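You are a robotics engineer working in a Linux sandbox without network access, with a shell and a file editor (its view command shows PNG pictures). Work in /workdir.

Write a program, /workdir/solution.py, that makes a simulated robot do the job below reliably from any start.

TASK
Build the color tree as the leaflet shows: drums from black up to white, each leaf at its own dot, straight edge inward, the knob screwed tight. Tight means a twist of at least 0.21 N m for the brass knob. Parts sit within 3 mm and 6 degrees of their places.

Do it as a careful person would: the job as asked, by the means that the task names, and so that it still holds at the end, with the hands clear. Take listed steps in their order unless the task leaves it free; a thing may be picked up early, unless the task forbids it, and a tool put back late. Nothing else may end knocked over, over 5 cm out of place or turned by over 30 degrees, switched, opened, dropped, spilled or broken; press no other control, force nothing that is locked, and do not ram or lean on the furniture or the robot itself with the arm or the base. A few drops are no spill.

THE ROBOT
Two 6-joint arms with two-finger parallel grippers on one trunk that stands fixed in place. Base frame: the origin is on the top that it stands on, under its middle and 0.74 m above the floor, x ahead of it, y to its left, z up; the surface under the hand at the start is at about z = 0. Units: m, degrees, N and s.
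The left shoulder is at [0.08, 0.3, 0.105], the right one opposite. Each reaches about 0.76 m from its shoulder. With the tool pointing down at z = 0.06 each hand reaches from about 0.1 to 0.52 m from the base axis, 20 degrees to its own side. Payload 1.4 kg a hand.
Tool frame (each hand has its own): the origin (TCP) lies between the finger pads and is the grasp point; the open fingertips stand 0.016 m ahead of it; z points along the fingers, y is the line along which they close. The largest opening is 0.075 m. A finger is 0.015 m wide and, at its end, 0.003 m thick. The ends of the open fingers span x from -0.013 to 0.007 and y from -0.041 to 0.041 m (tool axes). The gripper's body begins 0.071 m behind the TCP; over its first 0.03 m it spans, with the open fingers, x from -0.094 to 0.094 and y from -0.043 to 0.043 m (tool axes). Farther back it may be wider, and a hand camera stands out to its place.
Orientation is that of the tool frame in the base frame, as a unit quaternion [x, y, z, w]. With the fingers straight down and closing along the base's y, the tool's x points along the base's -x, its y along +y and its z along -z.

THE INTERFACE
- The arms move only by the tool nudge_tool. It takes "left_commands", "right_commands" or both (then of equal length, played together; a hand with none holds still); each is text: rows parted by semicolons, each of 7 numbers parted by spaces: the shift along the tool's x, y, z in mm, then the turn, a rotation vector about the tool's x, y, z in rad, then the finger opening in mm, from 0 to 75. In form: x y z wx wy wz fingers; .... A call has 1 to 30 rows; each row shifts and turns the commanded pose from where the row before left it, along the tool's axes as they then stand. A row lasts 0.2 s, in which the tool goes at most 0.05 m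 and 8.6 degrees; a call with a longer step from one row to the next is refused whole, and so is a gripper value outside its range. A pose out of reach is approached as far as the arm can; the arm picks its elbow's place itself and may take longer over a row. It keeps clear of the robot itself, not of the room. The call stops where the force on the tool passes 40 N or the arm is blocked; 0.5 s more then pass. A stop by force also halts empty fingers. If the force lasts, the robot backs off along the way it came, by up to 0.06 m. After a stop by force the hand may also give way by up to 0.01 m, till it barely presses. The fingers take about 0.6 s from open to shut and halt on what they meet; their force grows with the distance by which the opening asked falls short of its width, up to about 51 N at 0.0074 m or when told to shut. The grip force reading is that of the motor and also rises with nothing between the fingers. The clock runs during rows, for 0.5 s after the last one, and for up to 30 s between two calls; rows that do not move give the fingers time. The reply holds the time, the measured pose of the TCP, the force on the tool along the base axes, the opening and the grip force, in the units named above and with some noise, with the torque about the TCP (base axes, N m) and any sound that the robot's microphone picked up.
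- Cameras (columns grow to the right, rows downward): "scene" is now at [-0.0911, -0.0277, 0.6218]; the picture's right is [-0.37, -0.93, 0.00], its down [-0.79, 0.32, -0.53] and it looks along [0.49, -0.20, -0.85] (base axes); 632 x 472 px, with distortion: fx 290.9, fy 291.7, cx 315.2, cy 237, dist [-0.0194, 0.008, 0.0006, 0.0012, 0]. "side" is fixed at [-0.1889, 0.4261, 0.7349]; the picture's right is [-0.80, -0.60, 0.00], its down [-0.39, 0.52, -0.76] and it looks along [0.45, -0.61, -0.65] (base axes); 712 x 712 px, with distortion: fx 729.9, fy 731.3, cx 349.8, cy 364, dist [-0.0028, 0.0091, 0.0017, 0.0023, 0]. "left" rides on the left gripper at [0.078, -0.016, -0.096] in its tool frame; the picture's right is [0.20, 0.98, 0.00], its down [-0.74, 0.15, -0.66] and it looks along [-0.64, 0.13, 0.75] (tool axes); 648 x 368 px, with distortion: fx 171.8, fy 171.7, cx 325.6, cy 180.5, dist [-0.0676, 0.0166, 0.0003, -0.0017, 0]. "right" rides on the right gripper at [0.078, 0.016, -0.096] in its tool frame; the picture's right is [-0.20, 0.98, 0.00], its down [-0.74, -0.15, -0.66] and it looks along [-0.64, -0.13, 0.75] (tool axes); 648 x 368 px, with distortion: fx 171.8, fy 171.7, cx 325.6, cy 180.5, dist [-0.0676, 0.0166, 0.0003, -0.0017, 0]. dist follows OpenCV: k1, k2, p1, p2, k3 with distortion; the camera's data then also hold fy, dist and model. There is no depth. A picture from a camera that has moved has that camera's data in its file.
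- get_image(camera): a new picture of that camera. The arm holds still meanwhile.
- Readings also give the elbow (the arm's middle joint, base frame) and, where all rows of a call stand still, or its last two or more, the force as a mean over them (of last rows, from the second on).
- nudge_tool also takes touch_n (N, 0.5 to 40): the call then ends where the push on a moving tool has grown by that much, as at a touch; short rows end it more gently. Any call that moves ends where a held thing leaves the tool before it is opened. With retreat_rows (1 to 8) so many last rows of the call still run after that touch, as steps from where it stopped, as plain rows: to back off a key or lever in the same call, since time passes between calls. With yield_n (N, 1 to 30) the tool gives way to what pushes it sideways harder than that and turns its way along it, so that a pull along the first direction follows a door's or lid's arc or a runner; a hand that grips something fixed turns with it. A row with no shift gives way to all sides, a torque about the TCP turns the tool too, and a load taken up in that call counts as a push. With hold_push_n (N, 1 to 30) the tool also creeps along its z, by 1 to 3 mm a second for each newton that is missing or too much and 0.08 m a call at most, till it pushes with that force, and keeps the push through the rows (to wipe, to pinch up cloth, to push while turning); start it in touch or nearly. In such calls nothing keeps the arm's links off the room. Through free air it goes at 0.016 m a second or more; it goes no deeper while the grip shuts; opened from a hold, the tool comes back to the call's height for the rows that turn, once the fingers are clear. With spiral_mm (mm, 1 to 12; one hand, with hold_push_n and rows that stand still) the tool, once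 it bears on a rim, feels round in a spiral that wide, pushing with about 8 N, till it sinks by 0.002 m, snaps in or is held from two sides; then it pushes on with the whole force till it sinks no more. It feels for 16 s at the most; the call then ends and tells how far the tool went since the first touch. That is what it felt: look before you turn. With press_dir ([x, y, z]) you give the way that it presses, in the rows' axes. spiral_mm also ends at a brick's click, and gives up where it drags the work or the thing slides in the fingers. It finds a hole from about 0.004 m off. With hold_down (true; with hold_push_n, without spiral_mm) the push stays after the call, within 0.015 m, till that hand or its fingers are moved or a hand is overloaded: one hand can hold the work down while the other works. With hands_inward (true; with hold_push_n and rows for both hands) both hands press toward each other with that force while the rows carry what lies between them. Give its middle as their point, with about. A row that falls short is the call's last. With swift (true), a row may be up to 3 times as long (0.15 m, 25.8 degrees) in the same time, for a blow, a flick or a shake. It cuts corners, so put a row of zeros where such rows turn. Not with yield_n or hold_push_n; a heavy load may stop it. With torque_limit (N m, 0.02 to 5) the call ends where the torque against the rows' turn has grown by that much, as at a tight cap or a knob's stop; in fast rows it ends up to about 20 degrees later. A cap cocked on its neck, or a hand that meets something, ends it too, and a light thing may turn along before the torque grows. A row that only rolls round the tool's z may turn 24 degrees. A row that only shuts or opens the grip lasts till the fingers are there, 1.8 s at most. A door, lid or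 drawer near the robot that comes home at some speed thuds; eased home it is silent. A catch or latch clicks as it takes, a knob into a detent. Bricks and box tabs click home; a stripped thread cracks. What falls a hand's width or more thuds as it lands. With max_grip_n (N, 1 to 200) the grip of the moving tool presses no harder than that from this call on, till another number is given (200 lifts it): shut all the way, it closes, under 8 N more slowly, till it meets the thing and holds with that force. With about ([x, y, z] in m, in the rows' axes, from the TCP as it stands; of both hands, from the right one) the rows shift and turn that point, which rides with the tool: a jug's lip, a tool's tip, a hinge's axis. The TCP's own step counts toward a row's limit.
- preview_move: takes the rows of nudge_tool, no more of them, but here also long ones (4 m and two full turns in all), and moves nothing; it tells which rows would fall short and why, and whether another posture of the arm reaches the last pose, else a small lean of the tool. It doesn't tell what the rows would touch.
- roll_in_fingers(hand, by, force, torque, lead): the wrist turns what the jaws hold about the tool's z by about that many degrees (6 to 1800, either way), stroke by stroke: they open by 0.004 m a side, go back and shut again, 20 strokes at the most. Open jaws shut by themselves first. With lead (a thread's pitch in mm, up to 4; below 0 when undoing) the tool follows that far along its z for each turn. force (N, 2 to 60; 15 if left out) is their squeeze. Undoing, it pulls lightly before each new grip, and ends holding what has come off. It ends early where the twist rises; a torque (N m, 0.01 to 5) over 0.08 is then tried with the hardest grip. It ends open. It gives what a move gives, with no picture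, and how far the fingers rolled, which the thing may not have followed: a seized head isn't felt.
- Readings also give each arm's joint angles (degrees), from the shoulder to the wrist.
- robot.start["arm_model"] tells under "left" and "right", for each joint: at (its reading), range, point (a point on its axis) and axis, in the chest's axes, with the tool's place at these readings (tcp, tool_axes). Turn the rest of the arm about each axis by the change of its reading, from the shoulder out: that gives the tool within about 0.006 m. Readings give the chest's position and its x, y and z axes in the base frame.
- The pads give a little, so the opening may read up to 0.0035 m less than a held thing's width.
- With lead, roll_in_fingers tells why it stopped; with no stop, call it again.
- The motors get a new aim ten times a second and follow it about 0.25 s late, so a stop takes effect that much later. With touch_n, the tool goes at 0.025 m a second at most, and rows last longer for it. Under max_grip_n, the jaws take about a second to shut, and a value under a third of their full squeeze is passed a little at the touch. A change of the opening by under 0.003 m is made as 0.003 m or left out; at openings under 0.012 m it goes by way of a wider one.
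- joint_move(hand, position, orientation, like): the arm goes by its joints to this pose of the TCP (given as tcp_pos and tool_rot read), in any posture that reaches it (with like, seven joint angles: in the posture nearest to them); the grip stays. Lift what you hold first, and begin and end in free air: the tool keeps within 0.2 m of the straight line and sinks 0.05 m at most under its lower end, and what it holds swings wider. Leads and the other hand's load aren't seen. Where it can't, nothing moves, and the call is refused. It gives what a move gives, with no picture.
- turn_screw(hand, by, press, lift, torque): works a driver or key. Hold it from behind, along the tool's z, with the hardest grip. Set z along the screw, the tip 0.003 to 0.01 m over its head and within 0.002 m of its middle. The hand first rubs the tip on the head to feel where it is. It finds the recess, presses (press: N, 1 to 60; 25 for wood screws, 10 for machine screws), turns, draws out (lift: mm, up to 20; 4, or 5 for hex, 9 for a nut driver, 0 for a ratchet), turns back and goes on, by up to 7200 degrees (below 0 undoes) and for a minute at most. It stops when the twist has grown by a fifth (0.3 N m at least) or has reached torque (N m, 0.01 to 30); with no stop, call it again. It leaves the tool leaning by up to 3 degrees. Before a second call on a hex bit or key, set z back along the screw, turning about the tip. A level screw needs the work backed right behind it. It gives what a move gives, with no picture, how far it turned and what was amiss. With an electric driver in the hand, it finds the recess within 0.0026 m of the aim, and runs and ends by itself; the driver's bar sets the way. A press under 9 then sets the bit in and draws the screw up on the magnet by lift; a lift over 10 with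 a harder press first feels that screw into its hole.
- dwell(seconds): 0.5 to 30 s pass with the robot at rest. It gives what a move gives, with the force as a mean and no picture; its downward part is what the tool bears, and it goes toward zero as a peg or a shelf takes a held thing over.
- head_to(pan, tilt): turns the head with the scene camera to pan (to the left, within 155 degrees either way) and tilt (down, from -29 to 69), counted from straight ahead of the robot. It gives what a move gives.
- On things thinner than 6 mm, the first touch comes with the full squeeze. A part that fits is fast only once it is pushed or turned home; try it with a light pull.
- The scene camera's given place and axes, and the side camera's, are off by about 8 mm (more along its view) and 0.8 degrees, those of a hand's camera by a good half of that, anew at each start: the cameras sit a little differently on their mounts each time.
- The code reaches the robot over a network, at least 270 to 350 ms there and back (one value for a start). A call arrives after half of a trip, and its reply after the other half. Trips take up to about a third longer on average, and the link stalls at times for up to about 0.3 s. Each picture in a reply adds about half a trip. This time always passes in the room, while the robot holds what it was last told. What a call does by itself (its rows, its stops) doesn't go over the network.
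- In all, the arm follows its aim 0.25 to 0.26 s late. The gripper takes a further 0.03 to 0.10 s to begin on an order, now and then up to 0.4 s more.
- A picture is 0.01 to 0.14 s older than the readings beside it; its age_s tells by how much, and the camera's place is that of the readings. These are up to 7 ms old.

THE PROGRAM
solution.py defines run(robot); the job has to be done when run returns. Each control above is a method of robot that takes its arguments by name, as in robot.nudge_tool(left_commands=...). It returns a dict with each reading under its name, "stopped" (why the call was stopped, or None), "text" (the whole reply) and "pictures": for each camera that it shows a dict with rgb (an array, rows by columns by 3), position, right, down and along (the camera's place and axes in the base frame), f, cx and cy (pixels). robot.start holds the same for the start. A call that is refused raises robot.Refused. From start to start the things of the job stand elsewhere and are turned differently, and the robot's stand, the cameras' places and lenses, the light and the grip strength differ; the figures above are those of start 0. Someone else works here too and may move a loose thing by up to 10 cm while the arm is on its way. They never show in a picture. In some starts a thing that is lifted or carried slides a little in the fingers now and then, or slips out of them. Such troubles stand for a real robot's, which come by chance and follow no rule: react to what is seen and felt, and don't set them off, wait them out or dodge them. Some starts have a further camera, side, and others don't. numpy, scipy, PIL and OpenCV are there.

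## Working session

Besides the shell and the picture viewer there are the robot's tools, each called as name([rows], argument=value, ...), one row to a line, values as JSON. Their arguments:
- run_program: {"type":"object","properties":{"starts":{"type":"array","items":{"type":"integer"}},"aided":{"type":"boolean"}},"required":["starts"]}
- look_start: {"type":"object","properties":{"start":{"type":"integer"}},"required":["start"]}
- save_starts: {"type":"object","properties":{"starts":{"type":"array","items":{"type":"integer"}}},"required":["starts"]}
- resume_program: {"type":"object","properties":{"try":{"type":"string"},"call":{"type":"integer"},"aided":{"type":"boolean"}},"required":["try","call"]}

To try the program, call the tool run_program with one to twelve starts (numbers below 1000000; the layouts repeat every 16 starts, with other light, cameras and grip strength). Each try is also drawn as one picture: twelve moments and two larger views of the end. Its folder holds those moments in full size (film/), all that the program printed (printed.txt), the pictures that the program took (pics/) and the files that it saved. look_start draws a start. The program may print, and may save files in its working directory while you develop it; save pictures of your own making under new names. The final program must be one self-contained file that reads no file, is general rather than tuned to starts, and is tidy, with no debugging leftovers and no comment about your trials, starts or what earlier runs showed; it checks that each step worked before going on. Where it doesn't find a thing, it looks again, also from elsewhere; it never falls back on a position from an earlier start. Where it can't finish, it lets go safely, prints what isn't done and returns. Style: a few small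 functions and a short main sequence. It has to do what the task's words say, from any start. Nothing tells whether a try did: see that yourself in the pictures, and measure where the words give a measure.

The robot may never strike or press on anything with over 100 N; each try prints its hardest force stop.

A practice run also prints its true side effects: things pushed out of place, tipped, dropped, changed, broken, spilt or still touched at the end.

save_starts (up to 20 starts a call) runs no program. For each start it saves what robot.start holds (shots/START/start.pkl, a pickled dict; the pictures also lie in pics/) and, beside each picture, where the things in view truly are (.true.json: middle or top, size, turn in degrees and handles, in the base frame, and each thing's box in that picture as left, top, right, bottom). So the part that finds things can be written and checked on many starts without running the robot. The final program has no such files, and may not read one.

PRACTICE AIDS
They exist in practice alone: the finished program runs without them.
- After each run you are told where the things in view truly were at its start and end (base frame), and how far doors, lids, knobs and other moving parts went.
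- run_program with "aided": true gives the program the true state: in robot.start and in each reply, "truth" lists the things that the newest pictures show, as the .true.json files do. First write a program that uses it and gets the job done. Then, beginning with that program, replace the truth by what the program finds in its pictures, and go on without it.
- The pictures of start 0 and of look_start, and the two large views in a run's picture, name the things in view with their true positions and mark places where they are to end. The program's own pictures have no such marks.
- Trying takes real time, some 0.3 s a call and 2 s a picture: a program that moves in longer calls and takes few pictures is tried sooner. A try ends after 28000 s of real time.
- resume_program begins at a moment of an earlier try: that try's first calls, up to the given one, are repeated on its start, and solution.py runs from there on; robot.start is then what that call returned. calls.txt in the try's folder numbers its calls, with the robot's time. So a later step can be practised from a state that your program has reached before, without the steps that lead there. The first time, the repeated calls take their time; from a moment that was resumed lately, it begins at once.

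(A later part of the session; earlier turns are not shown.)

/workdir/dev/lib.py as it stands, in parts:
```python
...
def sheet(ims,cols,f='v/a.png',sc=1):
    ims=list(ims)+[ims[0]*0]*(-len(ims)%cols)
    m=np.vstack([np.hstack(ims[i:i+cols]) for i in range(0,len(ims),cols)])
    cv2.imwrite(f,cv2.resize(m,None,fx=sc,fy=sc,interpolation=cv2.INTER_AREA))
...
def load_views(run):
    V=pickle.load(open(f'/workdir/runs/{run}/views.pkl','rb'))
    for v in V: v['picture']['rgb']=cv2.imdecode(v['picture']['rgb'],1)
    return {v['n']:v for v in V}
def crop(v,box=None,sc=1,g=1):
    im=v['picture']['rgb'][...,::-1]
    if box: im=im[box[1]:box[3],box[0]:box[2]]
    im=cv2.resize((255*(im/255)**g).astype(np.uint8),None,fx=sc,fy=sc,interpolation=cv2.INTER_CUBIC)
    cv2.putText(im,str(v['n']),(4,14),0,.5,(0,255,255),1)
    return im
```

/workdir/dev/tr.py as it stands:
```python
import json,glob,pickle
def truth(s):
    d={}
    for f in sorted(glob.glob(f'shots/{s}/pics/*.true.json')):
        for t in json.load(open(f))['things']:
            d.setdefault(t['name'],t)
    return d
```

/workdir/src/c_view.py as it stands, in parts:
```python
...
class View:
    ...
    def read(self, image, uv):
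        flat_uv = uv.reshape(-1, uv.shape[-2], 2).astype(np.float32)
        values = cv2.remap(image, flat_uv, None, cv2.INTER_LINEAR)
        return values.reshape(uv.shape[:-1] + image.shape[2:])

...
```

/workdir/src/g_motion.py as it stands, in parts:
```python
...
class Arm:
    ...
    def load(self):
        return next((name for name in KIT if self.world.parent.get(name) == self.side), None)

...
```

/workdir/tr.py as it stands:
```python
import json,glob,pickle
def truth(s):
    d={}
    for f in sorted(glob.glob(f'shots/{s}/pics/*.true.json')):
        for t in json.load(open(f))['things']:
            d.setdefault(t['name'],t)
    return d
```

```bash
cd /workdir && cat src/j_leaves.py dev/dbg.py dev/x0.py dev/x1.py dev/x2.py dev/lib.py; head -c 1500 dev/layouts.py
```

```text
# ---------------------------------------------------------------- the leaves

LEAF_OPENING = .028
FROM_INSIDE = tool((.016, 0, .118), 0, 35)
FROM_OUTSIDE = tool((.052, 0, .073), 180, 52)


def backed(t, way):
    return t @ pose(-way * Z)


def take_leaf(arm, hue):
    world = arm.world
    grip = lambda: world.where(hue) @ FROM_INSIDE
    arm.opening = LEAF_OPENING
    arm.travel(grip() @ pose((.03, 0, -.07)))
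    for way in (.035, 0):
        view = world.look(arm.side)
        world.sight(view, world.parent[hue])
        world.sight(view, hue)
        arm.go(backed(grip(), way))
    world.sight(world.look(arm.side), hue)
    arm.grip(0)
    say("grip", hue, arm.width, mm(inv(grip()) @ arm.tool()))  #DBG
    world.fasten(hue, arm.side, spread([1, 1, .5], 1))
    arm.go(raised(arm.tool(), .035), settle=False, step=.008)
    arm.go(world.where(hue) @ pose((-.06, 0, .03)) @ inv(world.belief.values[hue]), settle=False)
    world.sight(world.look(arm.side), hue)


def meeting_place(giver, hue):
    """A pose of the leaf in free air at which one hand can take it from the other."""
    world, taker, uniform = giver.world, giver.other, giver.world.chance.uniform
    count, held = 3000, world.belief.values[hue]
    middle = np.c_[uniform(.12, .36, count), uniform(-.15, .15, count), uniform(.12, .34, count)]
    turns = turn(Z, -90 * SIDE[giver.side] + uniform(-40, 40, count)) @ turn(Y, uniform(-25, 5, count))
    poses = pose(middle, turns) @ pose((-.035, 0, -.1))
    for ease in (lambda: giver.ease(poses @ inv(held), 0),
                 lambda: taker.ease(backed(poses @ FROM_OUTSIDE, .07), LEAF_OPENING, [hue], NO_BALLS),
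                 lambda: taker.ease(poses @ FROM_OUTSIDE, 0, [hue], carried(hue, inv(FROM_OUTSIDE)))):
        poses = poses[ease() > .9]
    if not len(poses):
        raise Trouble("no place for the hands to meet")
    gaps = giver.clearance(giver.solve(poses @ inv(held)), other=REST)
    return poses[np.argmax(np.minimum(gaps, .05) - .1 * place(poses)[:, 2])]


def hand_over(giver, hue):
    world, taker = giver.world, giver.other
    grip = lambda: world.where(hue) @ FROM_OUTSIDE
    giver.travel(meeting_place(giver, hue) @ inv(world.belief.values[hue]))
    say("meet", mm(world.where(hue)))  #DBG
    world.sight(world.look(giver.side), hue)
    taker.opening = LEAF_OPENING
    taker.travel(backed(grip(), .07) @ pose(-.05 * SIDE[taker.side] * Y))
    for way in (.04, 0):
        world.sight(world.look(taker.side), hue)
        taker.go(backed(grip(), way))
    world.sight(world.look(taker.side), hue)
    world.look("scene")  #DBG
    taker.grip(0)
    say("taken", hue, taker.width, mm(inv(grip()) @ taker.tool()))  #DBG
    world.fasten(hue, taker.side, spread(.7, .7))
    giver.grip(LEAF_OPENING)
    giver.go(backed(giver.tool(), .06), settle=False)
    world.sight(world.look(giver.side), hue)
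    world.sight(world.look(taker.side), hue)
    giver.rest()


def insert(arm, hue):
    world = arm.world
    above = lambda out, up: world.where("foot") @ seat(hue) @ pose((out, 0, up)) @ inv(world.belief.values[hue])
    arm.travel(above(.06, .05))
    for out, up in ((.01, .028), (0, .020), (0, .020)):
        view = world.look(arm.side)
        world.sight(view, "foot")
        world.sight(view, hue)
        arm.go(above(out, up))
    world.look(arm.side)  #DBG
    say("over", hue, mm(inv(seat(hue)) @ world.between("foot", hue)()))  #DBG
    for up in (.008, -.003):
        path = arm.line(above(0, up), .003)
        arm.play(np.vstack([path, path[-1] + SETTLE]))
        say("down", hue, mm(inv(seat(hue)) @ world.between("foot", hue)()))  #DBG
        world.look(arm.side)  #DBG
    arm.grip(.02)
    world.add(hue, seat(hue), spread([1, .5, 1], 1), "foot")
    arm.go(backed(arm.tool(), .07), settle=False)
    view = world.look(arm.side)
    world.sight(view, "foot")
    world.sight(view, hue)


def rod_grip(world, heading, lean):
    return tool(apply(world.where("foot"), Z * (ROD_TOP - .011)), heading, lean) @ pose(-.01 * Z)


def plan_stroke(world, angle):
    """The arm, lean and first heading for the longest part of a turn about the rod, and that part."""
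    offsets, plans = np.arange(-90, 91, 5), []
    on_rod = ["foot"] + DRUMS
    for arm in world.arms.values():
        headings = arm.facing(place(world.where("foot"))) + offsets
        for lean in range(20, 46, 5):
            poses = rod_grip(world, headings, lean)
            ease = np.minimum(arm.ease(poses, .03, on_rod), arm.ease(raised(poses, .03), .03, on_rod))
            easy = headings[ease > .4]
            if len(easy) and np.diff(easy).max(initial=0) < 6:
                part = np.clip(angle, -np.ptp(easy), np.ptp(easy))
                plans.append((abs(part) + .1 * np.ptp(easy) - .2 * lean, arm, lean, easy.mean() - part / 2, part))
    return max(plans, key=lambda plan: plan[0])[1:]


def turn_foot(world, angle, lift=.012):
    arm, lean, heading, angle = plan_stroke(world, angle)
    say("stroke", arm.side, lean, heading, angle, mm(world.where("foot")))  #DBG
    arm.other.rest()
    arm.opening = .03
    arm.travel(raised(rod_grip(world, heading, lean), .035))
    world.sight(world.look(arm.side), "foot")
    arm.go(rod_grip(world, heading, lean))
    arm.grip(0)
    arm.play(arm.line(raised(rod_grip(world, heading, lean), lift), .004))
    world.look(arm.side)  #DBG
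    path = arm.solve(raised(rod_grip(world, heading + np.linspace(0, angle, int(abs(angle) / 4) + 2), lean), lift))
    arm.play(np.vstack([path, path[-1] + SETTLE]))
    world.look(arm.side)  #DBG
    path = arm.line(rod_grip(world, heading + angle, lean), .004)
    arm.play(np.vstack([path, path[-1] + SETTLE]))
    arm.grip(.03)
    world.belief.values["foot"] = world.where("foot") @ flat(0, 0, angle)
    world.belief.loosen("foot", spread([5, 5, 0], [0, 0, 6]))
    arm.go(raised(arm.tool(), .035), settle=False)
    world.sight(world.look(arm.side), "foot")
    say("turned", mm(world.where("foot")), DBG["truth"].get("color tree foot"))  #DBG



import pickle, time, traceback, os
np.set_printoptions(precision=1,suppress=True,linewidth=200)
DBG={'ims':[],'log':[],'truth':{},'n':0,'t':0,'calls':0,'views':[]}
NAMES={'foot':'color tree foot','disc':'top disc','knob':'brass knob'}|{d:d+' drum' for d in DRUMS}|{h:h+' hue leaf' for h in HUES}
def true_pose(name,t):
    k=KIT[name]
    if name in HUES: return flat(t[0],t[1],t[3],t[2])@pose((-k.widths.max()/2,0,-LEAF_HEIGHT/2))
    return flat(t[0],t[1],t[3],t[2]-(ROD_TOP/2 if name=='foot' else k.height/2))
def layout_of(start):
    f=[t for t in start['truth'] if t['name']=='color tree foot'][0]
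    return min(LAYOUTS,key=lambda l:length(np.array(l['color tree foot'][:2])-f['centre'][:2]))
def seed(world,lay,noise=.006):
    rng=np.random.default_rng(1)
    for n in NAMES:
        if n in HUES: continue
        T=true_pose(n,lay[NAMES[n]]);T[2,3]=0;T[:2,3]+=rng.normal(size=2)*noise
        world.add(n,T,spread([9,9,.2],[.1,.1,2 if n=='foot' else 0]))
    for side,hs in (('left',['green','red','purple','yellow']),('right',['blue','pink','orange','teal'])):
        T=true_pose(hs[1],lay[NAMES[hs[1]]])@inv(Holder.seats[1]);T[2,3]=0;T[:2,3]+=rng.normal(size=2)*noise
        world.add(side+' holder',T,spread([9,9,.2],[.1,.1,2]))
        for h,s in zip(hs,Holder.seats): world.add(h,s,spread([1,.4,.5],[1,1,.5]),side+' holder')
def note(*a):
    s=' '.join(f'{x:.3f}' if isinstance(x,float) else str(x) for x in a)
    DBG['log'].append(f"[{DBG['t']:.0f}s c{DBG['calls']}] "+s)
def say(*a):
    note(*a);print(DBG['log'][-1])
def debug_look(world,view,reply):
    DBG['calls']+=1;DBG['n']+=1;view.n=DBG['n']
    view.truth={t['name']:[*t['centre'],t['yaw'],t['tilt']] for t in reply.get('truth') or []}
    DBG['truth'].update(view.truth)
    pic=dict(reply['pictures'][view.camera])
    DBG['views'].append(dict(n=view.n,camera=view.camera,picture=pic,truth=view.truth,values=dict(world.belief.values),parent=dict(world.parent),
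        where={k:world.where(k) for k in [*world.parent,*SIDE]},angles={s:a.angles for s,a in world.arms.items()},width={s:a.width for s,a in world.arms.items()},cov=world.belief.cov.astype(np.float32),rows=dict(world.belief.rows)))
def mm(T): v=vector(T);return np.r_[v[:3]*1000,np.degrees(v[3:])]
def debug_fit(world,view,name,fit,expected):
    n=getattr(view,'n',0);txt=f'{n} {view.camera[0]} {name} {fit.match:.2f}/{fit.count}'
    t=getattr(view,'truth',{}).get(NAMES.get(name));extra=''
    if t and fit.count:
        T=true_pose(name,t);e=mm(inv(T)@view.pose@fit.seen);extra=f' vs truth {(place(view.pose@fit.seen)-place(T))*1000} {e[3:] if name in HUES or name=="foot" else ""} tilt {t[4]}'
    note('  fit',txt,'' if fit.good else 'BAD','inn',mm(inv(expected)@fit.seen),extra)
    uv=getattr(fit,'uv',view.pixels(place(expected)[None]));ag=getattr(fit,'agree',[0])
    ins=uv[(uv>0).all(1)&(uv<view.rgb.shape[1::-1]).all(1)]
    if not len(ins): ins=np.array([view.centre])
    lo,hi=ins.min(0),ins.max(0);half=max(((hi-lo)/2).max()+10,30);sc=150/half;c=(lo+hi)/2
    M=np.array([[sc,0,150-sc*c[0]],[0,sc,150-sc*c[1]]])
    v=cv2.warpAffine(view.rgb[...,::-1].clip(0,255).astype(np.uint8),M,(300,300),flags=cv2.INTER_CUBIC)
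    m=cv2.warpAffine(view.free,M,(300,300))<.5;v[m]=v[m]*.8+[40,0,0]
    for u,w in zip(uv,ag): cv2.circle(v,tuple((M@[*u,1]).round().astype(int).clip(-9999,9999)),1,(0,255,0) if w>.35 else (0,0,255),-1)
    cv2.putText(v,txt,(3,13),0,.45,(0,255,255) if fit.good else (0,0,255),1)
    DBG['ims'].append(v)
def debug_reply(arm,reply):
    DBG['t']=reply['time_s'];DBG['calls']+=1
    heard=[l for l in reply['text'].split('\n') if 'heard' in l]
    s=arm.side
    note('    ',s,'at',(place(arm.read)*1000).round(),'err',(place(arm.read)-place(arm.aim))*1000,f'{np.degrees(length(vector(inv(arm.aim)@arm.read)[3:])):.1f}','F',np.array(reply[s+'_contact_force']),'M',reply[s+'_moment'],'w',reply[s+'_gripper_width'],reply[s+'_grip_force'])
    if heard or reply['stopped']: say('  !',s,heard,reply['stopped'])
def debug_dump():
    open('log.txt','w').write('\n'.join(DBG['log'])+'\n')
    ims=DBG['ims']
    for k in range(0,len(ims),20):
        p=ims[k:k+20];p=p+[p[0]*0]*(-len(p)%5)
        cv2.imwrite(f'fits{k//20:02d}.jpg',np.vstack([np.hstack(p[i:i+5]) for i in range(0,len(p),5)]),[1,90])
    for v in DBG['views']: v['picture']['rgb']=cv2.imencode('.png',v['picture']['rgb'])[1]
    pickle.dump(DBG['views'],open('views.pkl','wb'))
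def guarded(f):
    def run(robot):
        try: f(robot)
        except Exception: say(traceback.format_exc()[-700:])
        say('cpu',time.process_time());debug_dump()
    return run
def begin(robot):
    world=World(robot)
    for arm in world.arms.values():
        arm.go(tool(place(arm.tool())+.1*Z,0 if arm.side=='left' else -20,30),settle=False,step=.03)
    seed(world,layout_of(robot.start))
    for arm in world.arms.values(): arm.rest()
    for arm in world.arms.values():
        calibrate(arm);arm.rest()
    return world
def begin(robot):
    world=World(robot)
    for arm in world.arms.values():
        arm.go(tool(place(arm.tool())+.1*Z,0 if arm.side=='left' else -20,30),settle=False,step=.03)
    seed(world,layout_of(robot.start))
    for arm in world.arms.values(): arm.rest()
    for arm in world.arms.values():
        calibrate(arm);arm.rest()
    return world
@guarded
def run(robot):
    world=begin(robot)
    z=FOOT_TOP
    for name in DRUMS+['disc']:
        arm,lean,take,give=plan_carry(world,name)
        say(name,arm.side,lean,take,give)
        world.arms[OTHER[arm.side]].rest()
        take_round(arm,name,take,lean)
        thread(arm,name,give,z);z+=KIT[name].height
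    arm.rest()
    world.look('scene')
@guarded
def run(robot):
    world=begin(robot)
    for hue in ('teal','yellow','orange'):
        giver=world.arms[world.parent[hue].split()[0]];taker=giver.other
        want=taker.facing(place(world.where('foot')))+180+10*SIDE[taker.side]
        while abs(need:=wrap(want-yaw(world.where('foot')@seat(hue))))>30:
            turn_foot(world,need)
        taker.rest()
        take_leaf(giver,hue)
        hand_over(giver,hue)
        insert(taker,hue)
        taker.rest()
    world.look('scene')
import sys,glob,pickle,json
sys.path.insert(0,'/workdir/dev')
for _f in sorted(glob.glob('/workdir/src/[a-y]_*.py')): exec(compile(open(_f).read(),_f,'exec'))
for _f in ('layouts','dbg'): exec(compile(open(f'/workdir/dev/{_f}.py').read(),_f+'.py','exec'))
np.set_printoptions(precision=2,suppress=True,linewidth=200)
from tr import truth
def draw(view,fits,size=(175,125),sc=4,txt=''):
    v=cv2.resize(view.rgb[...,::-1].clip(0,255).astype(np.uint8),None,fx=sc,fy=sc,interpolation=cv2.INTER_CUBIC)
    m=cv2.resize(view.free,None,fx=sc,fy=sc)<.5;v[m]=v[m]*.7+[60,0,0]
    fits=[f for f in fits if hasattr(f,'uv')]
    for f in fits:
        for u,w in zip(f.uv,f.agree): cv2.circle(v,tuple(((u+.5)*sc-.5).round().astype(int).clip(-9999,9999)),1,(0,255,0) if w>.35 else (0,0,255),-1)
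    c=np.clip(np.median(fits[0].uv,0),0,view.rgb.shape[1::-1])*sc if fits else np.array(v.shape[1::-1])/2
    v=cv2.getRectSubPix(v,(size[0]*sc,size[1]*sc),tuple(map(float,c.round())))
    cv2.putText(v,txt,(4,14),0,.5,(0,255,255),1)
    return v
def sheet(ims,cols,f='v/a.png',sc=1):
    ims=list(ims)+[ims[0]*0]*(-len(ims)%cols)
    m=np.vstack([np.hstack(ims[i:i+cols]) for i in range(0,len(ims),cols)])
    cv2.imwrite(f,cv2.resize(m,None,fx=sc,fy=sc,interpolation=cv2.INTER_AREA))
def tcp_of(rd,h): return pose(rd[h+'_tcp_pos'],Rotation.from_quat(rd[h+'_tool_rot']).as_matrix())
def adjoint(t):
    out = np.kron(np.eye(2), t[:3, :3])
    out[:3, 3:] = np.cross(t[:3, 3], t[:3, :3].T).T
    return out

class Fake:
    """kinematic stand-in"""
    def __init__(s,n): s.start=pickle.load(open(f'/workdir/shots/{n}/start.pkl','rb'))
def fake_world(n):
    w=World(Fake(n));seed(w,LAYOUTS[n%16],0)
    for a in w.arms.values(): a.angles=REST;a.aim=a.read=links(a.side,a.angles)[-1]
    return w
def load_views(run):
    V=pickle.load(open(f'/workdir/runs/{run}/views.pkl','rb'))
    for v in V: v['picture']['rgb']=cv2.imdecode(v['picture']['rgb'],1)
    return {v['n']:v for v in V}
def crop(v,box=None,sc=1,g=1):
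    im=v['picture']['rgb'][...,::-1]
    if box: im=im[box[1]:box[3],box[0]:box[2]]
    im=cv2.resize((255*(im/255)**g).astype(np.uint8),None,fx=sc,fy=sc,interpolation=cv2.INTER_CUBIC)
    cv2.putText(im,str(v['n']),(4,14),0,.5,(0,255,255),1)
    return im
LAYOUTS=[{'color tree foot': [0.284, -0.171, 0.087, 177.0, 0], 'black drum': [0.264, -0.345, 0.016, 128.0, 0], 'dark grey drum': [0.125, 0.059, 0.014, 165.0, 0], 'light grey drum': [0.25, -0.424, 0.016, 37.0, 0], 'white drum': [0.23, -0.03, 0.015, 175.0, 0], 'green hue leaf': [0.425, 0.122, 0.075, 24.0, 1], 'red hue leaf': [0.444, 0.08, 0.076, 24.0, 0], 'purple hue leaf': [0.463, 0.039, 0.076, 24.0, 0], 'yellow hue leaf': [0.482, -0.003, 0.075, 24.0, 1], 'blue hue leaf': [0.376, -0.348, 0.076, 35.0, 0], 'pink hue leaf': [0.404, -0.387, 0.075, 34.0, 1], 'orange hue leaf': [0.43, -0.423, 0.075, 35.0, 1], 'teal hue leaf': [0.448, -0.467, 0.075, 35.0, 1], 'top disc': [0.238, 0.185, 0.007, -54.0, 0], 'brass knob': [0.296, -0.579, 0.009, 91.0, 0]}, {'color tree foot': [0.361, 0.021, 0.087, 168.0, 0], 'black drum': [0.231, -0.156, 0.016, 64.0, 0], 'dark grey drum': [0.227, 0.193, 0.014, -80.0, 0], 'light grey drum': [0.145, -0.219, 0.016, 146.0, 0], 'white drum': [0.188, 0.12, 0.015, -34.0, 0], 'green hue leaf': [0.386, 0.323, 0.075, 2.0, 1], 'red hue leaf': [0.387, 0.277, 0.076, 2.0, 0], 'purple hue leaf': [0.389, 0.231, 0.076, 2.0, 0], 'yellow hue leaf': [0.391, 0.185, 0.075, 2.0, 1], 'blue hue leaf': [0.472, -0.14, 0.076, -1.0, 0], 'pink hue leaf': [0.472, -0.186, 0.075, -1.0, 1], 'orange hue leaf': [0.471, -0.232, 0.075, -1.0, 1], 'teal hue leaf': [0.46, -0.283, 0.075, -1.0, 5], 'top disc': [0.256, 0.312, 0.007, 62.0, 0], 'brass knob': [0.313, -0.173, 0.009, -155.0, 0]}, {'color
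```

View /workdir/start0/pics/000_side.png

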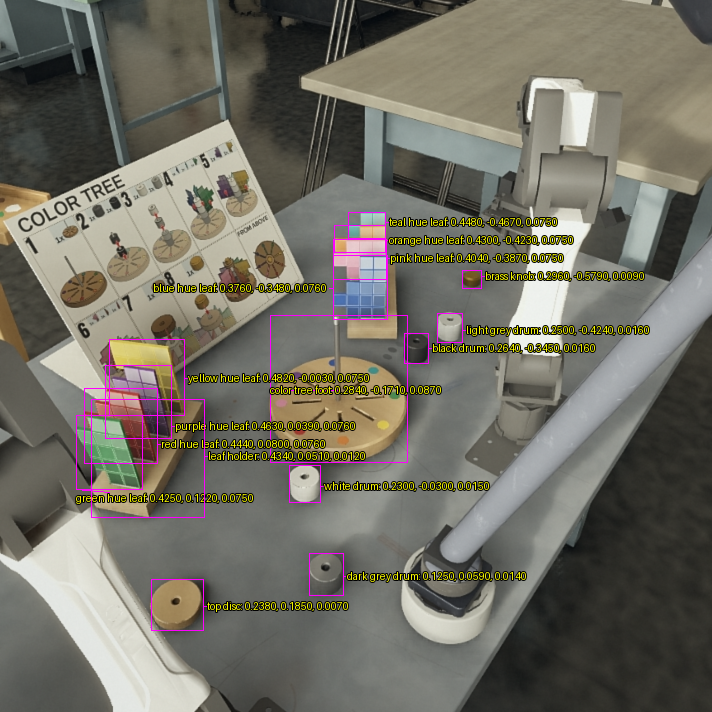

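```bash
cd /workdir && ls runs/009_start1 | head -30 && grep -n "meet" -A22 runs/009_start1/log.txt | cut -c1-220 | head -80
```

```text
calls.txt
film
film.png
fits00.jpg
fits01.jpg
fits02.jpg
fits03.jpg
fits04.jpg
log.txt
pics
printed.txt
solution.py
views.pkl
71:[161s c56] meet [119.7 -79.4  47.2   3.6  -6.7  63.4]
72-[161s c57]   fit 20 r teal 0.31/40  inn [ 0.2  0.1  0.1 -0.1 -0.1 -0.4]  vs truth [11.8  3.4  1.1] [-0.6 -7.2 -0.8] tilt 5
73-[168s c58]      left at [112.  33. 173.] err [ 0.6 -0.9  0.9] 0.3 F [-0.2  0.2  0.4] M [-0.03, -0.04, 0.01] w 0.030 0.000
74-[168s c59]   fit 21 l teal 0.19/43 BAD inn [-2.4  6.8 -0.5  0.  -0.3  0.5]  vs truth [5.3 5.1 0.4] [-0.5 -7.6 -0.2] tilt 5
75-[172s c60]      left at [147.  -7. 152.] err [-1.  -0.8 -0. ] 0.1 F [-0.7 -1.4  0.5] M [-0.01, 0.0, 0.01] w 0.030 0.000
76-[172s c61]   fit 22 l teal 0.09/57 BAD inn [-0.  -0.2 -0.3 -0.   0.  -0.2]  vs truth [12.8  3.8  1. ] [-0.6 -7.2 -0.9] tilt 5
77-[176s c62]      left at [137. -30. 122.] err [ 0.4  1.3 -1.1] 0.4 F [0.1 1.1 0.3] M [-0.14, 0.02, -0.03] w 0.030 0.300
78-[176s c63]   fit 23 l teal 0.16/50 BAD inn [-0.7  6.1  0.5 -0.6 -0.7  1. ]  vs truth [5.3 5.7 2.1] [-1.3 -6.9  0.2] tilt 4
79-[180s c65]      left at [137. -29. 123.] err [-0.5  0.7 -0.1] 0.2 F [-0.1  1.9 -0.6] M [-0.17, -0.16, -0.09] w 0.003 57.900
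80-[180s c65] taken teal 0.003 [ 3.  -2.2 -6.4  0.4  1.3 -0.5]
81-[182s c66]      right at [114. -86. 160.] err [-0.3 -4.8 -3.1] 1.4 F [-0.2 -0.3 -0.7] M [0.03, 0.02, 0.02] w 0.028 0.100
82-[184s c67]      right at [  96. -118.  204.] err [ 0.1  2.9 -2. ] 0.6 F [ 1.1 -0.2 -1.4] M [0.04, 0.01, 0.09] w 0.028 0.200
83-[184s c68]   fit 25 r teal 0.31/52  inn [-0.5 -0.6 -0.6  0.3 -0.7 -0.3]  vs truth [11.4  2.4  1.3] [-0.6 -6.8 -1. ] tilt 4
84-[184s c69]   fit 26 l teal 0.17/26 BAD inn [-0.9  3.9  0.8 -0.1 -0.1  0.8]  vs truth [7.3 3.6 2.7] [-0.8 -6.5 -0.1] tilt 4
85-[189s c70]      right at [ 227. -364.  382.] err [-2.1 -2.1  0.5] 1.3 F [ 0.2  0.9 -0.6] M [-0.02, -0.01, -0.03] w 0.028 0.100
86-[195s c71]      left at [230.  61. 122.] err [-1.2 -0.4 -2.8] 0.5 F [-0.4  0.2 -0.5] M [0.01, 0.0, 0.01] w 0.003 58.100
87-[195s c72]   fit 27 l foot 0.24/165 BAD inn [ 0.2 -1.6  0.8 -0.   0.3  0.2]  vs truth [ 7.8 -5.8  0.3] [  0.4   0.2 -90.7] tilt 0
88-[195s c72]   fit 27 l teal 0.30/26  inn [-0.3  3.1  0.4  0.2 -0.3  0.1]  vs truth [ 8.4 -4.3  3.5] [ 0.  -0.6 -1.1] tilt 3
89-[199s c73]      left at [279.  51. 103.] err [-0.  -0.6  0.4] 0.2 F [-0.6 -0.3 -0.9] M [0.02, 0.02, 0.0] w 0.003 58.000
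90-[199s c74]   fit 28 l foot 0.25/170 BAD inn [ 0.6 -1.7  0.5  0.   0.2  0.2]  vs truth [ 9.  -4.6 -0. ] [  0.3   0.1 -90.7] tilt 0
91-[199s c74]   fit 28 l teal 0.29/26  inn [-0.1  0.3  0.3  0.  -0.2  0. ]  vs truth [10.5 -4.5  3.8] [ 0.1 -0.3 -0.7] tilt 4
92-[203s c75]      left at [288.  48.  94.] err [-0.7 -0.4 -0.4] 0.4 F [-0.3 -0.1 -0.4] M [-0.01, 0.0, -0.01] w 0.003 58.200
93-[203s c76]   fit 29 l foot 0.22/167 BAD inn [-0.6 -1.3  0.6 -0.   0.2  0.1]  vs truth [ 8.4 -5.6  0.1] [  0.2   0.1 -90.7] tilt 0
--
133:[285s c110] meet [156.6  -5.8  48.8 -13.2 -20.3 -65.7]
134-[285s c111]   fit 42 l yellow 0.19/39 BAD inn [ 0.2 -1.4 -0.   0.6  0.1  0.3]  vs truth [ 19.6 -29.4  -5.7] [  0.5 -22.8  -0.3] tilt 22
135-[293s c112]      right at [125. -78. 196.] err [-0.3  0.3  0.8] 0.3 F [0.1 0.5 0.7] M [0.02, -0.03, -0.03] w 0.028 0.100
136-[293s c113]   fit 43 r yellow 0.15/52 BAD inn [ 1.  -2.7 -1.9 -0.4  0.4  0. ]  vs truth [ 18.9 -30.8  -7.6] [ -0.4 -22.5  -0.7] tilt 22
137-[297s c114]      right at [154. -50. 171.] err [-10.7  -5.9   2. ] 2.7 F [-1.7 -0.1  2.1] M [0.0, -0.04, 0.05] w 0.028 0.100
138-[297s c115]   fit 44 r yellow 0.21/46 BAD inn [ 0.1 -0.2 -0.1  0.   0.1 -0.1]  vs truth [ 18.8 -25.1  -5.9] [  1.7 -20.1  -0.6] tilt 19
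139-[301s c116]      right at [158. -24. 130.] err [-3.8 -9.9  6.1] 1.5 F [-1.5 -5.1  4.2] M [0.23, -0.08, 0.01] w 0.028 0.000
140-[301s c117]   fit 45 r yellow 0.17/44 BAD inn [ 0.3  2.9  0.4 -0.9 -0.1  0.6]  vs truth [ 18.1 -14.4  -2.2] [  3.6 -11.9  -0. ] tilt 12
141-[304s c119]      right at [161. -21. 127.] err [ 1.3 -0.2 -1. ] 0.4 F [-2.2 -3.1  3.1] M [0.14, -0.06, -0.03] w 0.000 44.800
142-[304s c119] taken yellow 0.000 [ -0.4  11.  -37.3  -1.7   6.1   2.2]
143-[306s c120]      left at [143.  43. 137.] err [  0.4  13.2 -15.2] 4.1 F [-1.   2.7 -0.9] M [-0.15, -0.02, 0.02] w 0.028 0.400
144-[308s c121]      left at [123.  86. 169.] err [ 0.9 -1.1 -3.1] 0.6 F [ 1.3 -0.7 -1.3] M [-0.03, 0.03, 0.0] w 0.028 0.100
145-[308s c122]   fit 47 l yellow 0.11/69 BAD inn [ 0.1 -4.4 -0.3  2.4  0.4 -1.4]  vs truth [-0.9 35.9 56.4] [  8.3 -13.7  -2.4] tilt 62
146-[308s c123]   fit 48 r yellow 0.05/38 BAD inn [ 0.3  1.1 -0.1 -0.  -0.   0.2]  vs truth [ 3.2 37.1 56.6] [  5.7 -14.2  -1. ] tilt 62
147-[313s c124]      left at [231. 363. 381.] err [ 1.6  1.6 -0.2] 1.0 F [ 0.2 -1.9 -0.1] M [0.03, -0.01, 0.05] w 0.028 0.000
148-[320s c125]      right at [232. -45. 148.] err [10.9 10.6 -3.6] 2.8 F [-0.9  0.   0.7] M [-0.03, 0.02, -0.02] w 0.000 44.200
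149-[320s c126]   fit 49 r foot 0.30/135  inn [ 1.   0.5  0.8 -0.1  0.1 -0. ]  vs truth [ 8.9 -3.3  0.2] [-0.1 -0.1 44.5] tilt 0
150-[320s c126]   fit 49 r yellow 0.21/35 BAD inn [-0.1 -3.2 -0.1 -0.4  0.1  0.3]  vs truth [145.9 -18.1  97.7] [  1.7   2.4 -85.1] tilt 62
151-[324s c127]      right at [266. -26. 131.] err [3.3 4.7 1. ] 1.1 F [ 0.4 -0.2 -0.6] M [0.01, 0.05, 0.0] w 0.000 44.300
152-[324s c128]   fit 50 r foot 0.32/134  inn [ 0.   0.1  0.1 -0.1 -0.   0.1]  vs truth [ 9.2 -3.  -0.5] [-0.1 -0.2 44.7] tilt 0
153-[324s c128]   fit 50 r yellow 0.22/38 BAD inn [ 0.5  0.1 -1.5  0.5  1.4 -0.6]  vs truth [179.4  -4.   76.8] [  1.9   1.6 -86.2] tilt 62
154-[327s c129]      right at [273. -24. 122.] err [ 0.7  1.7 -0.5] 0.3 F [ 0.2  0.  -1.1] M [0.01, -0.01, 0.0] w 0.000 44.400
155-[327s c130]   fit 51 r foot 0.31/132  inn [-0.1  0.2 -0.1 -0.   0.  -0. ]  vs truth [ 9.4 -3.1 -0.6] [-0.1 -0.1 44.6] tilt 0
--
182:[375s c151] meet [130.8 -20.7  48.4   3.7  -5.7  69.7]
183-[375s c152]   fit 60 r orange 0.32/43  inn [ 0.1 -0.1  0.  -0.  -0.  -0.1]  vs truth [10.8  5.3  0.1] [-0.4 -6.3 -1.3] tilt 5
184-[383s c153]      left at [110.  91. 173.] err [ 1.1 -0.2  1.3] 0.1 F [ 1.2 -0.8  1.4] M [0.02, -0.02, 0.05] w 0.028 0.000
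185-[384s c154]      left at [109.  91. 172.] err [ 1.  -0.3  0. ] 0.3 F [-1.8 -0.7 -0.1] M [0.01, 0.0, -0.01] w 0.028 0.000
186-[384s c155]   fit 61 l orange 0.17/51 BAD inn [-2.1  5.5 -1.3 -0.1 -1.   0.6]  vs truth [ 5.8  6.2 -1. ] [-0.4 -7.4 -0.7] tilt 5
187-[388s c156]      left at [140.  61. 152.] err [-9.6  6.1 -0.9] 2.8 F [-0.2  1.3  0.4] M [0.04, 0.04, -0.03] w 0.028 0.100
188-[388s c157]   fit 62 l orange 0.18/52 BAD inn [-1.   1.8  0.5  0.3 -0.1  0.2]  vs truth [8.  4.3 2.5] [-1.6 -4.6 -0.2] tilt 4
189-[393s c158]      left at [140.  24. 119.] err [-6.1  6.3  1.4] 2.0 F [-2.6  4.2  1.9] M [-0.08, -0.07, 0.05] w 0.028 0.000
190-[393s c159]   fit 63 l orange 0.17/53 BAD inn [-1.1 -0.6  1.4  0.2 -0.2  0.1]  vs truth [ 8.1 -3.7  8.6] [-4.1  2.1  0.7] tilt 7
191-[396s c161]      left at [144.  22. 120.] err [ 2.6 -0.9  0.8] 1.0 F [-1.6  3.6  1.7] M [-0.08, 0.05, 0.02] w 0.000 44.500
192-[396s c161] taken orange 0.000 [  0.2  -7.7 -26.9   0.4   4.7  -1.3]
193-[398s c162]      right at [129. -38. 153.] err [  2.4 -16.9 -10.5] 4.5 F [ 1.2 -3.2 -0.2] M [0.2, 0.0, 0.02] w 0.028 0.100
194-[400s c163]      right at [114. -69. 198.] err [-0.1  2.4 -2.5] 0.4 F [ 0.4 -0.3 -2. ] M [0.04, 0.0, 0.0] w 0.028 0.000
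195-[400s c164]   fit 65 r orange 0.05/63 BAD inn [ 0.1 -0.1  0.1  0.   0.  -0.1]  vs truth [ 65.4 -56.2  99.3] [-4.1 -0.8 31.7] tilt 90
196-[400s c165]   fit 66 l orange 0.01/36 BAD inn [ 0.  -0.2  0.  -0.   0.  -0. ]  vs truth [ 65.9 -56.2  99.8] [-4.1 -0.7 31.9] tilt 90
197-[405s c166]      right at [ 231. -364.  379.] err [ 1.8 -2.4 -2.1] 0.9 F [ 1.1  1.  -0.2] M [0.02, -0.04, -0.03] w 0.028 0.100
198-[412s c167]      left at [228.  55. 144.] err [11.  -7.8  3.3] 3.6 F [ 0.1 -0.4 -0.7] M [-0.01, 0.0, -0.03] w 0.000 44.200
199-[412s c168]   fit 67 l foot 0.28/98  inn [ 0.3  1.3  0.4  0.1 -0.2  0.1]  vs truth [ 9.8 -4.3 -0.1] [ 0.1 -0.3 44.7] tilt 0
200-[412s c168]   fit 67 l orange 0.05/34 BAD inn [-0.4  2.6 -0.3 -0.   0.   0.2]  vs truth [234.7  38.8 132.3] [ -3.3   2.8 130.3] tilt 90
201-[416s c169]      left at [269.  46. 119.] err [ 3.6 -2.2  0.2] 0.7 F [-0.8  0.  -0.7] M [0.02, 0.0, -0.01] w 0.000 44.300
202-[416s c170]   fit 68 l foot 0.28/102  inn [ 0.4  1.   0.3  0.1 -0.1  0.1]  vs truth [ 9.6 -4.4 -0.2] [ 0.1 -0.2 44.8] tilt 0
203-[416s c170]   fit 68 l orange 0.11/35 BAD inn [ 0.3  1.6 -0.9  0.1  0.4  0.4]  vs truth [272.   33.9 102.7] [ -0.8   0.9 130.1] tilt 90
204-[420s c171]      left at [276.  43. 114.] err [ 1.3 -2.   2.7] 0.8 F [ 0.5 -0.6  0.5] M [0.03, 0.04, 0.02] w 0.000 44.200
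```

```bash
cd /workdir && grep -n "stroke" -A16 runs/009_start1/log.txt | cut -c1-220 | head -60; sed -n 93,106p runs/009_start1/log.txt | cut -c1-220
```

```text
43:[97s c31] stroke left 35 12.539 -109.826 [370.5  16.8  -0.    0.2  -0.  167.5]
44-[103s c32]      left at [360.  29. 200.] err [-0.5 -0.  -0.1] 0.2 F [-0.9  1.6 -0.8] M [0.0, -0.02, -0.01] w 0.030 0.000
45-[103s c33]   fit 12 l foot 0.56/112  inn [ 0.6 -1.6 -1.  -0.2 -0.   0. ]  vs truth [ 9.3 -2.6 -1.6] [-0.2 -0.1 -0.5] tilt 0
46-[107s c34]      left at [360.  30. 164.] err [-0.1 -0.1 -0.4] 0.3 F [-0.4 -0.1  0. ] M [-0.07, -0.01, -0.04] w 0.030 0.100
47-[109s c35]      left at [360.  30. 165.] err [0.2 0.5 0.3] 0.2 F [-1.5  1.7 -0.1] M [-0.1, -0.13, 0.02] w 0.008 57.900
48-[111s c36]      left at [359.  29. 165.] err [ -0.8  -0.3 -11.4] 1.6 F [-1.   3.2 -6.6] M [-0.3, -0.25, 0.08] w 0.008 57.900
49-[119s c38]      left at [366.  37. 170.] err [ 2.8  6.2 -7.1] 2.0 F [ 0.3  2.2 -2.2] M [-0.07, -0.15, 0.04] w 0.008 57.800
50-[121s c39]      left at [367.  37. 170.] err [  1.4   4.9 -11.7] 2.8 F [-0.7  0.8 -3.4] M [0.02, -0.16, 0.03] w 0.008 57.700
51-[125s c41]      left at [366.  37. 169.] err [ 1.2  4.3 -0.9] 1.6 F [-0.3  0.4  0.1] M [0.07, 0.07, 0.01] w 0.008 57.900
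52-[127s c42]      left at [365.  35. 170.] err [ 0.   2.8 -0.1] 1.0 F [ 0.7 -0.5  0.2] M [-0.03, -0.01, -0.02] w 0.030 0.100
53-[129s c43]      left at [366.  36. 207.] err [0.6 0.3 2.2] 0.7 F [-1.8  1.4 -2.2] M [-0.03, -0.04, -0.01] w 0.030 0.000
54-[129s c44]   fit 15 l foot 0.43/110  inn [-0.  -1.5 -0.8  0.  -0.  17.4]  vs truth [ 6.3 -5.7 -1.4] [  0.1  -0.1 -90.9] tilt 0
55-[129s c44] turned [371.2  16.4  -0.    0.1   0.1  75.1] [0.365, 0.022, 0.087, 166.0, 0]
56-[134s c45]      left at [226. 362. 382.] err [-3.1  0.5  0.1] 0.3 F [ 1.7 -0.5  1.4] M [-0.02, 0.04, 0.04] w 0.030 0.100
57-[139s c46]      right at [ 376. -274.  163.] err [ 0.4 -0.1 -1.7] 0.4 F [-0.3 -0.3 -0.2] M [-0.01, 0.0, 0.0] w 0.028 0.000
58-[139s c47]   fit 16 r right holder 0.43/43  inn [ 6.6 -4.1 -0.1  0.   0.  -0.3] 
59-[139s c47]   fit 16 r teal 0.08/53 BAD inn [-0.   0.6  0.  -0.1  0.  -0. ]  vs truth [6.  0.1 1. ] [-0.1  0.  -0.3] tilt 5
--
106:[226s c86] stroke left 40 -102.154 120.000 [372.3  17.3  -0.1   0.1   0.1  75.1]
107-[233s c87]      left at [368.  32. 208.] err [1.  0.6 2.2] 0.3 F [-0.5  0.  -0.4] M [0.0, 0.01, -0.01] w 0.030 0.100
108-[233s c88]   fit 34 l foot 0.47/67  inn [ 0.5 -0.4  0.  -0.1  0.   0.1]  vs truth [ 7.8 -4.3 -0.5] [  0.    0.  -90.8] tilt 0
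109-[237s c89]      left at [369.  31. 171.] err [ 1.3 -1.7  0.5] 0.3 F [ 0.2  0.4 -0.4] M [-0.04, -0.02, -0.01] w 0.030 0.200
110-[239s c90]      left at [367.  31. 172.] err [-1.1 -0.   0.7] 0.3 F [-0.6  0.2  0.2] M [-0.07, -0.07, 0.03] w 0.008 58.200
111-[240s c91]      left at [368.  32. 172.] err [  0.3  -0.3 -10.7] 0.4 F [-2.2 -0.9 -7.2] M [-0.17, -0.07, 0.0] w 0.008 57.700
112-[248s c93]      left at [359.  30. 166.] err [-2.9  0.8 -9.2] 1.8 F [ 0.7  3.7 -5.8] M [-0.15, -0.06, -0.12] w 0.008 57.600
113-[251s c94]      left at [358.  29. 167.] err [-3.3  0.2 -9.1] 1.9 F [-1.5  2.5 -3.7] M [-0.33, -0.16, -0.01] w 0.008 57.800
114-[255s c96]      left at [359.  30. 166.] err [-2.8  1.   1.7] 0.3 F [-0.8  0.1 -0.1] M [0.05, 0.03, 0.0] w 0.008 58.200
115-[257s c97]      left at [359.  30. 166.] err [-2.7  0.9  1.7] 0.5 F [0.1 0.2 0.6] M [-0.02, 0.02, -0.01] w 0.030 0.200
116-[258s c98]      left at [358.  33. 204.] err [-1.1  3.2  3. ] 0.6 F [-1.5  1.9 -2. ] M [-0.02, 0.0, 0.02] w 0.030 0.000
117-[258s c99]   fit 37 l foot 0.43/78  inn [-2.1 -2.7 -0.3 -0.   0.1 15.4]  vs truth [ 9.8 -2.2 -0.8] [-0.  -0.1 44.6] tilt 0
118-[258s c99] turned [ 373.7   20.4   -0.1   -0.1    0.  -149.5] [0.364, 0.023, 0.087, 166.0, 0]
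119-[264s c100]      left at [286. 191. 161.] err [-1.2 -0.1  0. ] 0.4 F [ 0.7 -0.7  0.4] M [0.01, 0.01, -0.01] w 0.028 0.100
120-[264s c101]   fit 38 l left holder 0.44/39  inn [17.7 -6.5  0.3  0.1  0.  -1.2] 
121-[264s c101]   fit 38 l yellow 0.19/60 BAD inn [ 0.3  2.3  0.1 -1.6 -0.2  0.8]  vs truth [12.5  0.8  1.1] [-1.6 -0.2 -0.3] tilt 1
122-[268s c102]      left at [349. 188. 151.] err [1.2 0.6 1.2] 0.3 F [1.1 0.  0. ] M [0.0, -0.02, -0.01] w 0.028 0.200
[203s c76]   fit 29 l foot 0.22/167 BAD inn [-0.6 -1.3  0.6 -0.   0.2  0.1]  vs truth [ 8.4 -5.6  0.1] [  0.2   0.1 -90.7] tilt 0
[203s c76]   fit 29 l teal 0.25/26 BAD inn [ 0.1  0.2  0.1  0.  -0.1  0.1]  vs truth [10.  -6.   3.9] [ 0.4 -0.2 -0.9] tilt 4
[207s c77]      left at [289.  49.  94.] err [ 0.1  0.5 -0.1] 0.3 F [ 0.   0.4 -1.1] M [-0.04, -0.01, 0.02] w 0.003 58.200
[207s c78] over teal [-0.7 -0.3 19.8  0.1 -0.1  0.1]
[211s c79]      left at [292.  47.  90.] err [ 4.1 -1.5  7.5] 1.7 F [-0.6  0.4  1.6] M [0.01, -0.06, 0.02] w 0.003 57.900
[211s c79] down teal [-6.   0.3 17.5  0.4  1.6  0.4]
[215s c81]      left at [298.  45.  88.] err [ 9.5 -3.6 16.6] 3.6 F [-1.   0.7  3.9] M [0.05, -0.09, 0.04] w 0.003 58.400
[215s c81] down teal [-13.6   0.7  17.8   0.7   3.4   1. ]
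[218s c83]      left at [295.  45.  81.] err [ 6.2 -4.2 10. ] 2.2 F [-0.1 -0.3  0.6] M [0.02, -0.05, 0.02] w 0.020 0.100
[220s c84]      left at [241.  59. 120.] err [ 0.3 -1.1 -3. ] 0.5 F [ 0.4  0.8 -0.7] M [-0.01, 0.04, 0.01] w 0.020 0.000
[220s c85]   fit 33 l foot 0.24/170 BAD inn [-1.1 -1.1  1.2 -0.1  0.3  0.2]  vs truth [ 8.  -6.   0.6] [  0.3   0.2 -90.6] tilt 0
[220s c85]   fit 33 l teal 0.14/53 BAD inn [-0.1  0.7 -0.5  0.2  0.  -0.2]  vs truth [140.7 -75.7  73.5] [   0.1   -0.2 -100. ] tilt 90
[226s c86]      left at [230. 365. 381.] err [ 0.8  3.2 -0.9] 1.0 F [ 0.9 -0.1 -2.4] M [0.0, -0.01, 0.02] w 0.020 0.000
[226s c86] stroke left 40 -102.154 120.000 [372.3  17.3  -0.1   0.1   0.1  75.1]
```

```bash
cd /workdir && python3 -c "
import json,glob
d=json.load(open(glob.glob('shots/1/pics/*scene.true.json')[0]))
print(type(d))
for t in (d if isinstance(d,list) else d['things']): print(t)
" | cut -c1-260; ls runs
```

```text
<class 'dict'>
{'name': 'color tree foot', 'centre': [0.361, 0.021, 0.087], 'size': [0.196, 0.196, 0.173], 'yaw': 168.0, 'tilt': 0, 'foot_top_z': [0.0, 0.173], 'box': [248, 228, 316, 299]}
{'name': 'black drum', 'centre': [0.231, -0.156, 0.016], 'size': [0.038, 0.038, 0.031], 'yaw': 64.0, 'tilt': 0, 'foot_top_z': [0.0, 0.031], 'box': [345, 289, 361, 307]}
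{'name': 'dark grey drum', 'centre': [0.227, 0.193, 0.014], 'size': [0.038, 0.038, 0.028], 'yaw': -80.0, 'tilt': 0, 'foot_top_z': [0.0, 0.028], 'box': [208, 310, 227, 329]}
{'name': 'light grey drum', 'centre': [0.145, -0.219, 0.016], 'size': [0.038, 0.038, 0.032], 'yaw': 146.0, 'tilt': 0, 'foot_top_z': [0.0, 0.032], 'box': [378, 316, 396, 337]}
{'name': 'white drum', 'centre': [0.188, 0.12, 0.015], 'size': [0.038, 0.038, 0.029], 'yaw': -34.0, 'tilt': 0, 'foot_top_z': [0.0, 0.029], 'box': [237, 320, 255, 340]}
{'name': 'green hue leaf', 'centre': [0.386, 0.323, 0.075], 'size': [0.084, 0.004, 0.132], 'yaw': 2.0, 'tilt': 1, 'foot_top_z': [0.008, 0.142], 'box': [151, 244, 176, 284]}
{'name': 'red hue leaf', 'centre': [0.387, 0.277, 0.076], 'size': [0.084, 0.004, 0.132], 'yaw': 2.0, 'tilt': 0, 'foot_top_z': [0.01, 0.142], 'box': [170, 242, 194, 281]}
{'name': 'purple hue leaf', 'centre': [0.389, 0.231, 0.076], 'size': [0.084, 0.004, 0.132], 'yaw': 2.0, 'tilt': 0, 'foot_top_z': [0.01, 0.142], 'box': [190, 239, 211, 279]}
{'name': 'yellow hue leaf', 'centre': [0.391, 0.185, 0.075], 'size': [0.084, 0.004, 0.132], 'yaw': 2.0, 'tilt': 1, 'foot_top_z': [0.008, 0.142], 'box': [210, 225, 226, 276]}
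{'name': 'blue hue leaf', 'centre': [0.472, -0.14, 0.076], 'size': [0.084, 0.004, 0.132], 'yaw': -1.0, 'tilt': 0, 'foot_top_z': [0.01, 0.142], 'box': [327, 202, 335, 239]}
{'name': 'pink hue leaf', 'centre': [0.472, -0.186, 0.075], 'size': [0.084, 0.004, 0.132], 'yaw': -1.0, 'tilt': 1, 'foot_top_z': [0.008, 0.142], 'box': [342, 195, 351, 238]}
{'name': 'orange hue leaf', 'centre': [0.471, -0.232, 0.075], 'size': [0.084, 0.004, 0.132], 'yaw': -1.0, 'tilt': 1, 'foot_top_z': [0.008, 0.142], 'box': [356, 195, 367, 236]}
{'name': 'teal hue leaf', 'centre': [0.46, -0.283, 0.075], 'size': [0.063, 0.004, 0.132], 'yaw': -1.0, 'tilt': 5, 'foot_top_z': [0.009, 0.142], 'box': [371, 198, 387, 235]}
{'name': 'top disc', 'centre': [0.256, 0.312, 0.007], 'size': [0.056, 0.056, 0.014], 'yaw': 62.0, 'tilt': 0, 'foot_top_z': [0.0, 0.014], 'box': [160, 305, 185, 328]}
{'name': 'brass knob', 'centre': [0.313, -0.173, 0.009], 'size': [0.032, 0.032, 0.018], 'yaw': -155.0, 'tilt': 0, 'foot_top_z': [0.0, 0.018], 'box': [346, 266, 358, 279]}
{'name': 'leaf holder', 'centre': [0.367, 0.253, 0.012], 'size': [0.19, 0.08, 0.024], 'yaw': -88.0, 'tilt': 0, 'foot_top_z': [0.0, 0.024], 'box': [162, 257, 236, 296]}
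002_start3
003_start2
004_start3
005_start2
006_start1
006_start4
006_start9
007_start1
007_start4
008_start1
009_start1
```

```bash
cd /workdir && cat > /tmp/a.py <<'E'
exec(open('dev/lib.py').read())
V=load_views('009_start1')
ims=[crop(V[n],(174,20,474,320),2) for n in (16,17,20,21,23,29)]
sheet(ims,3)
E
python3 /tmp/a.py
```

```text
(no output)
```

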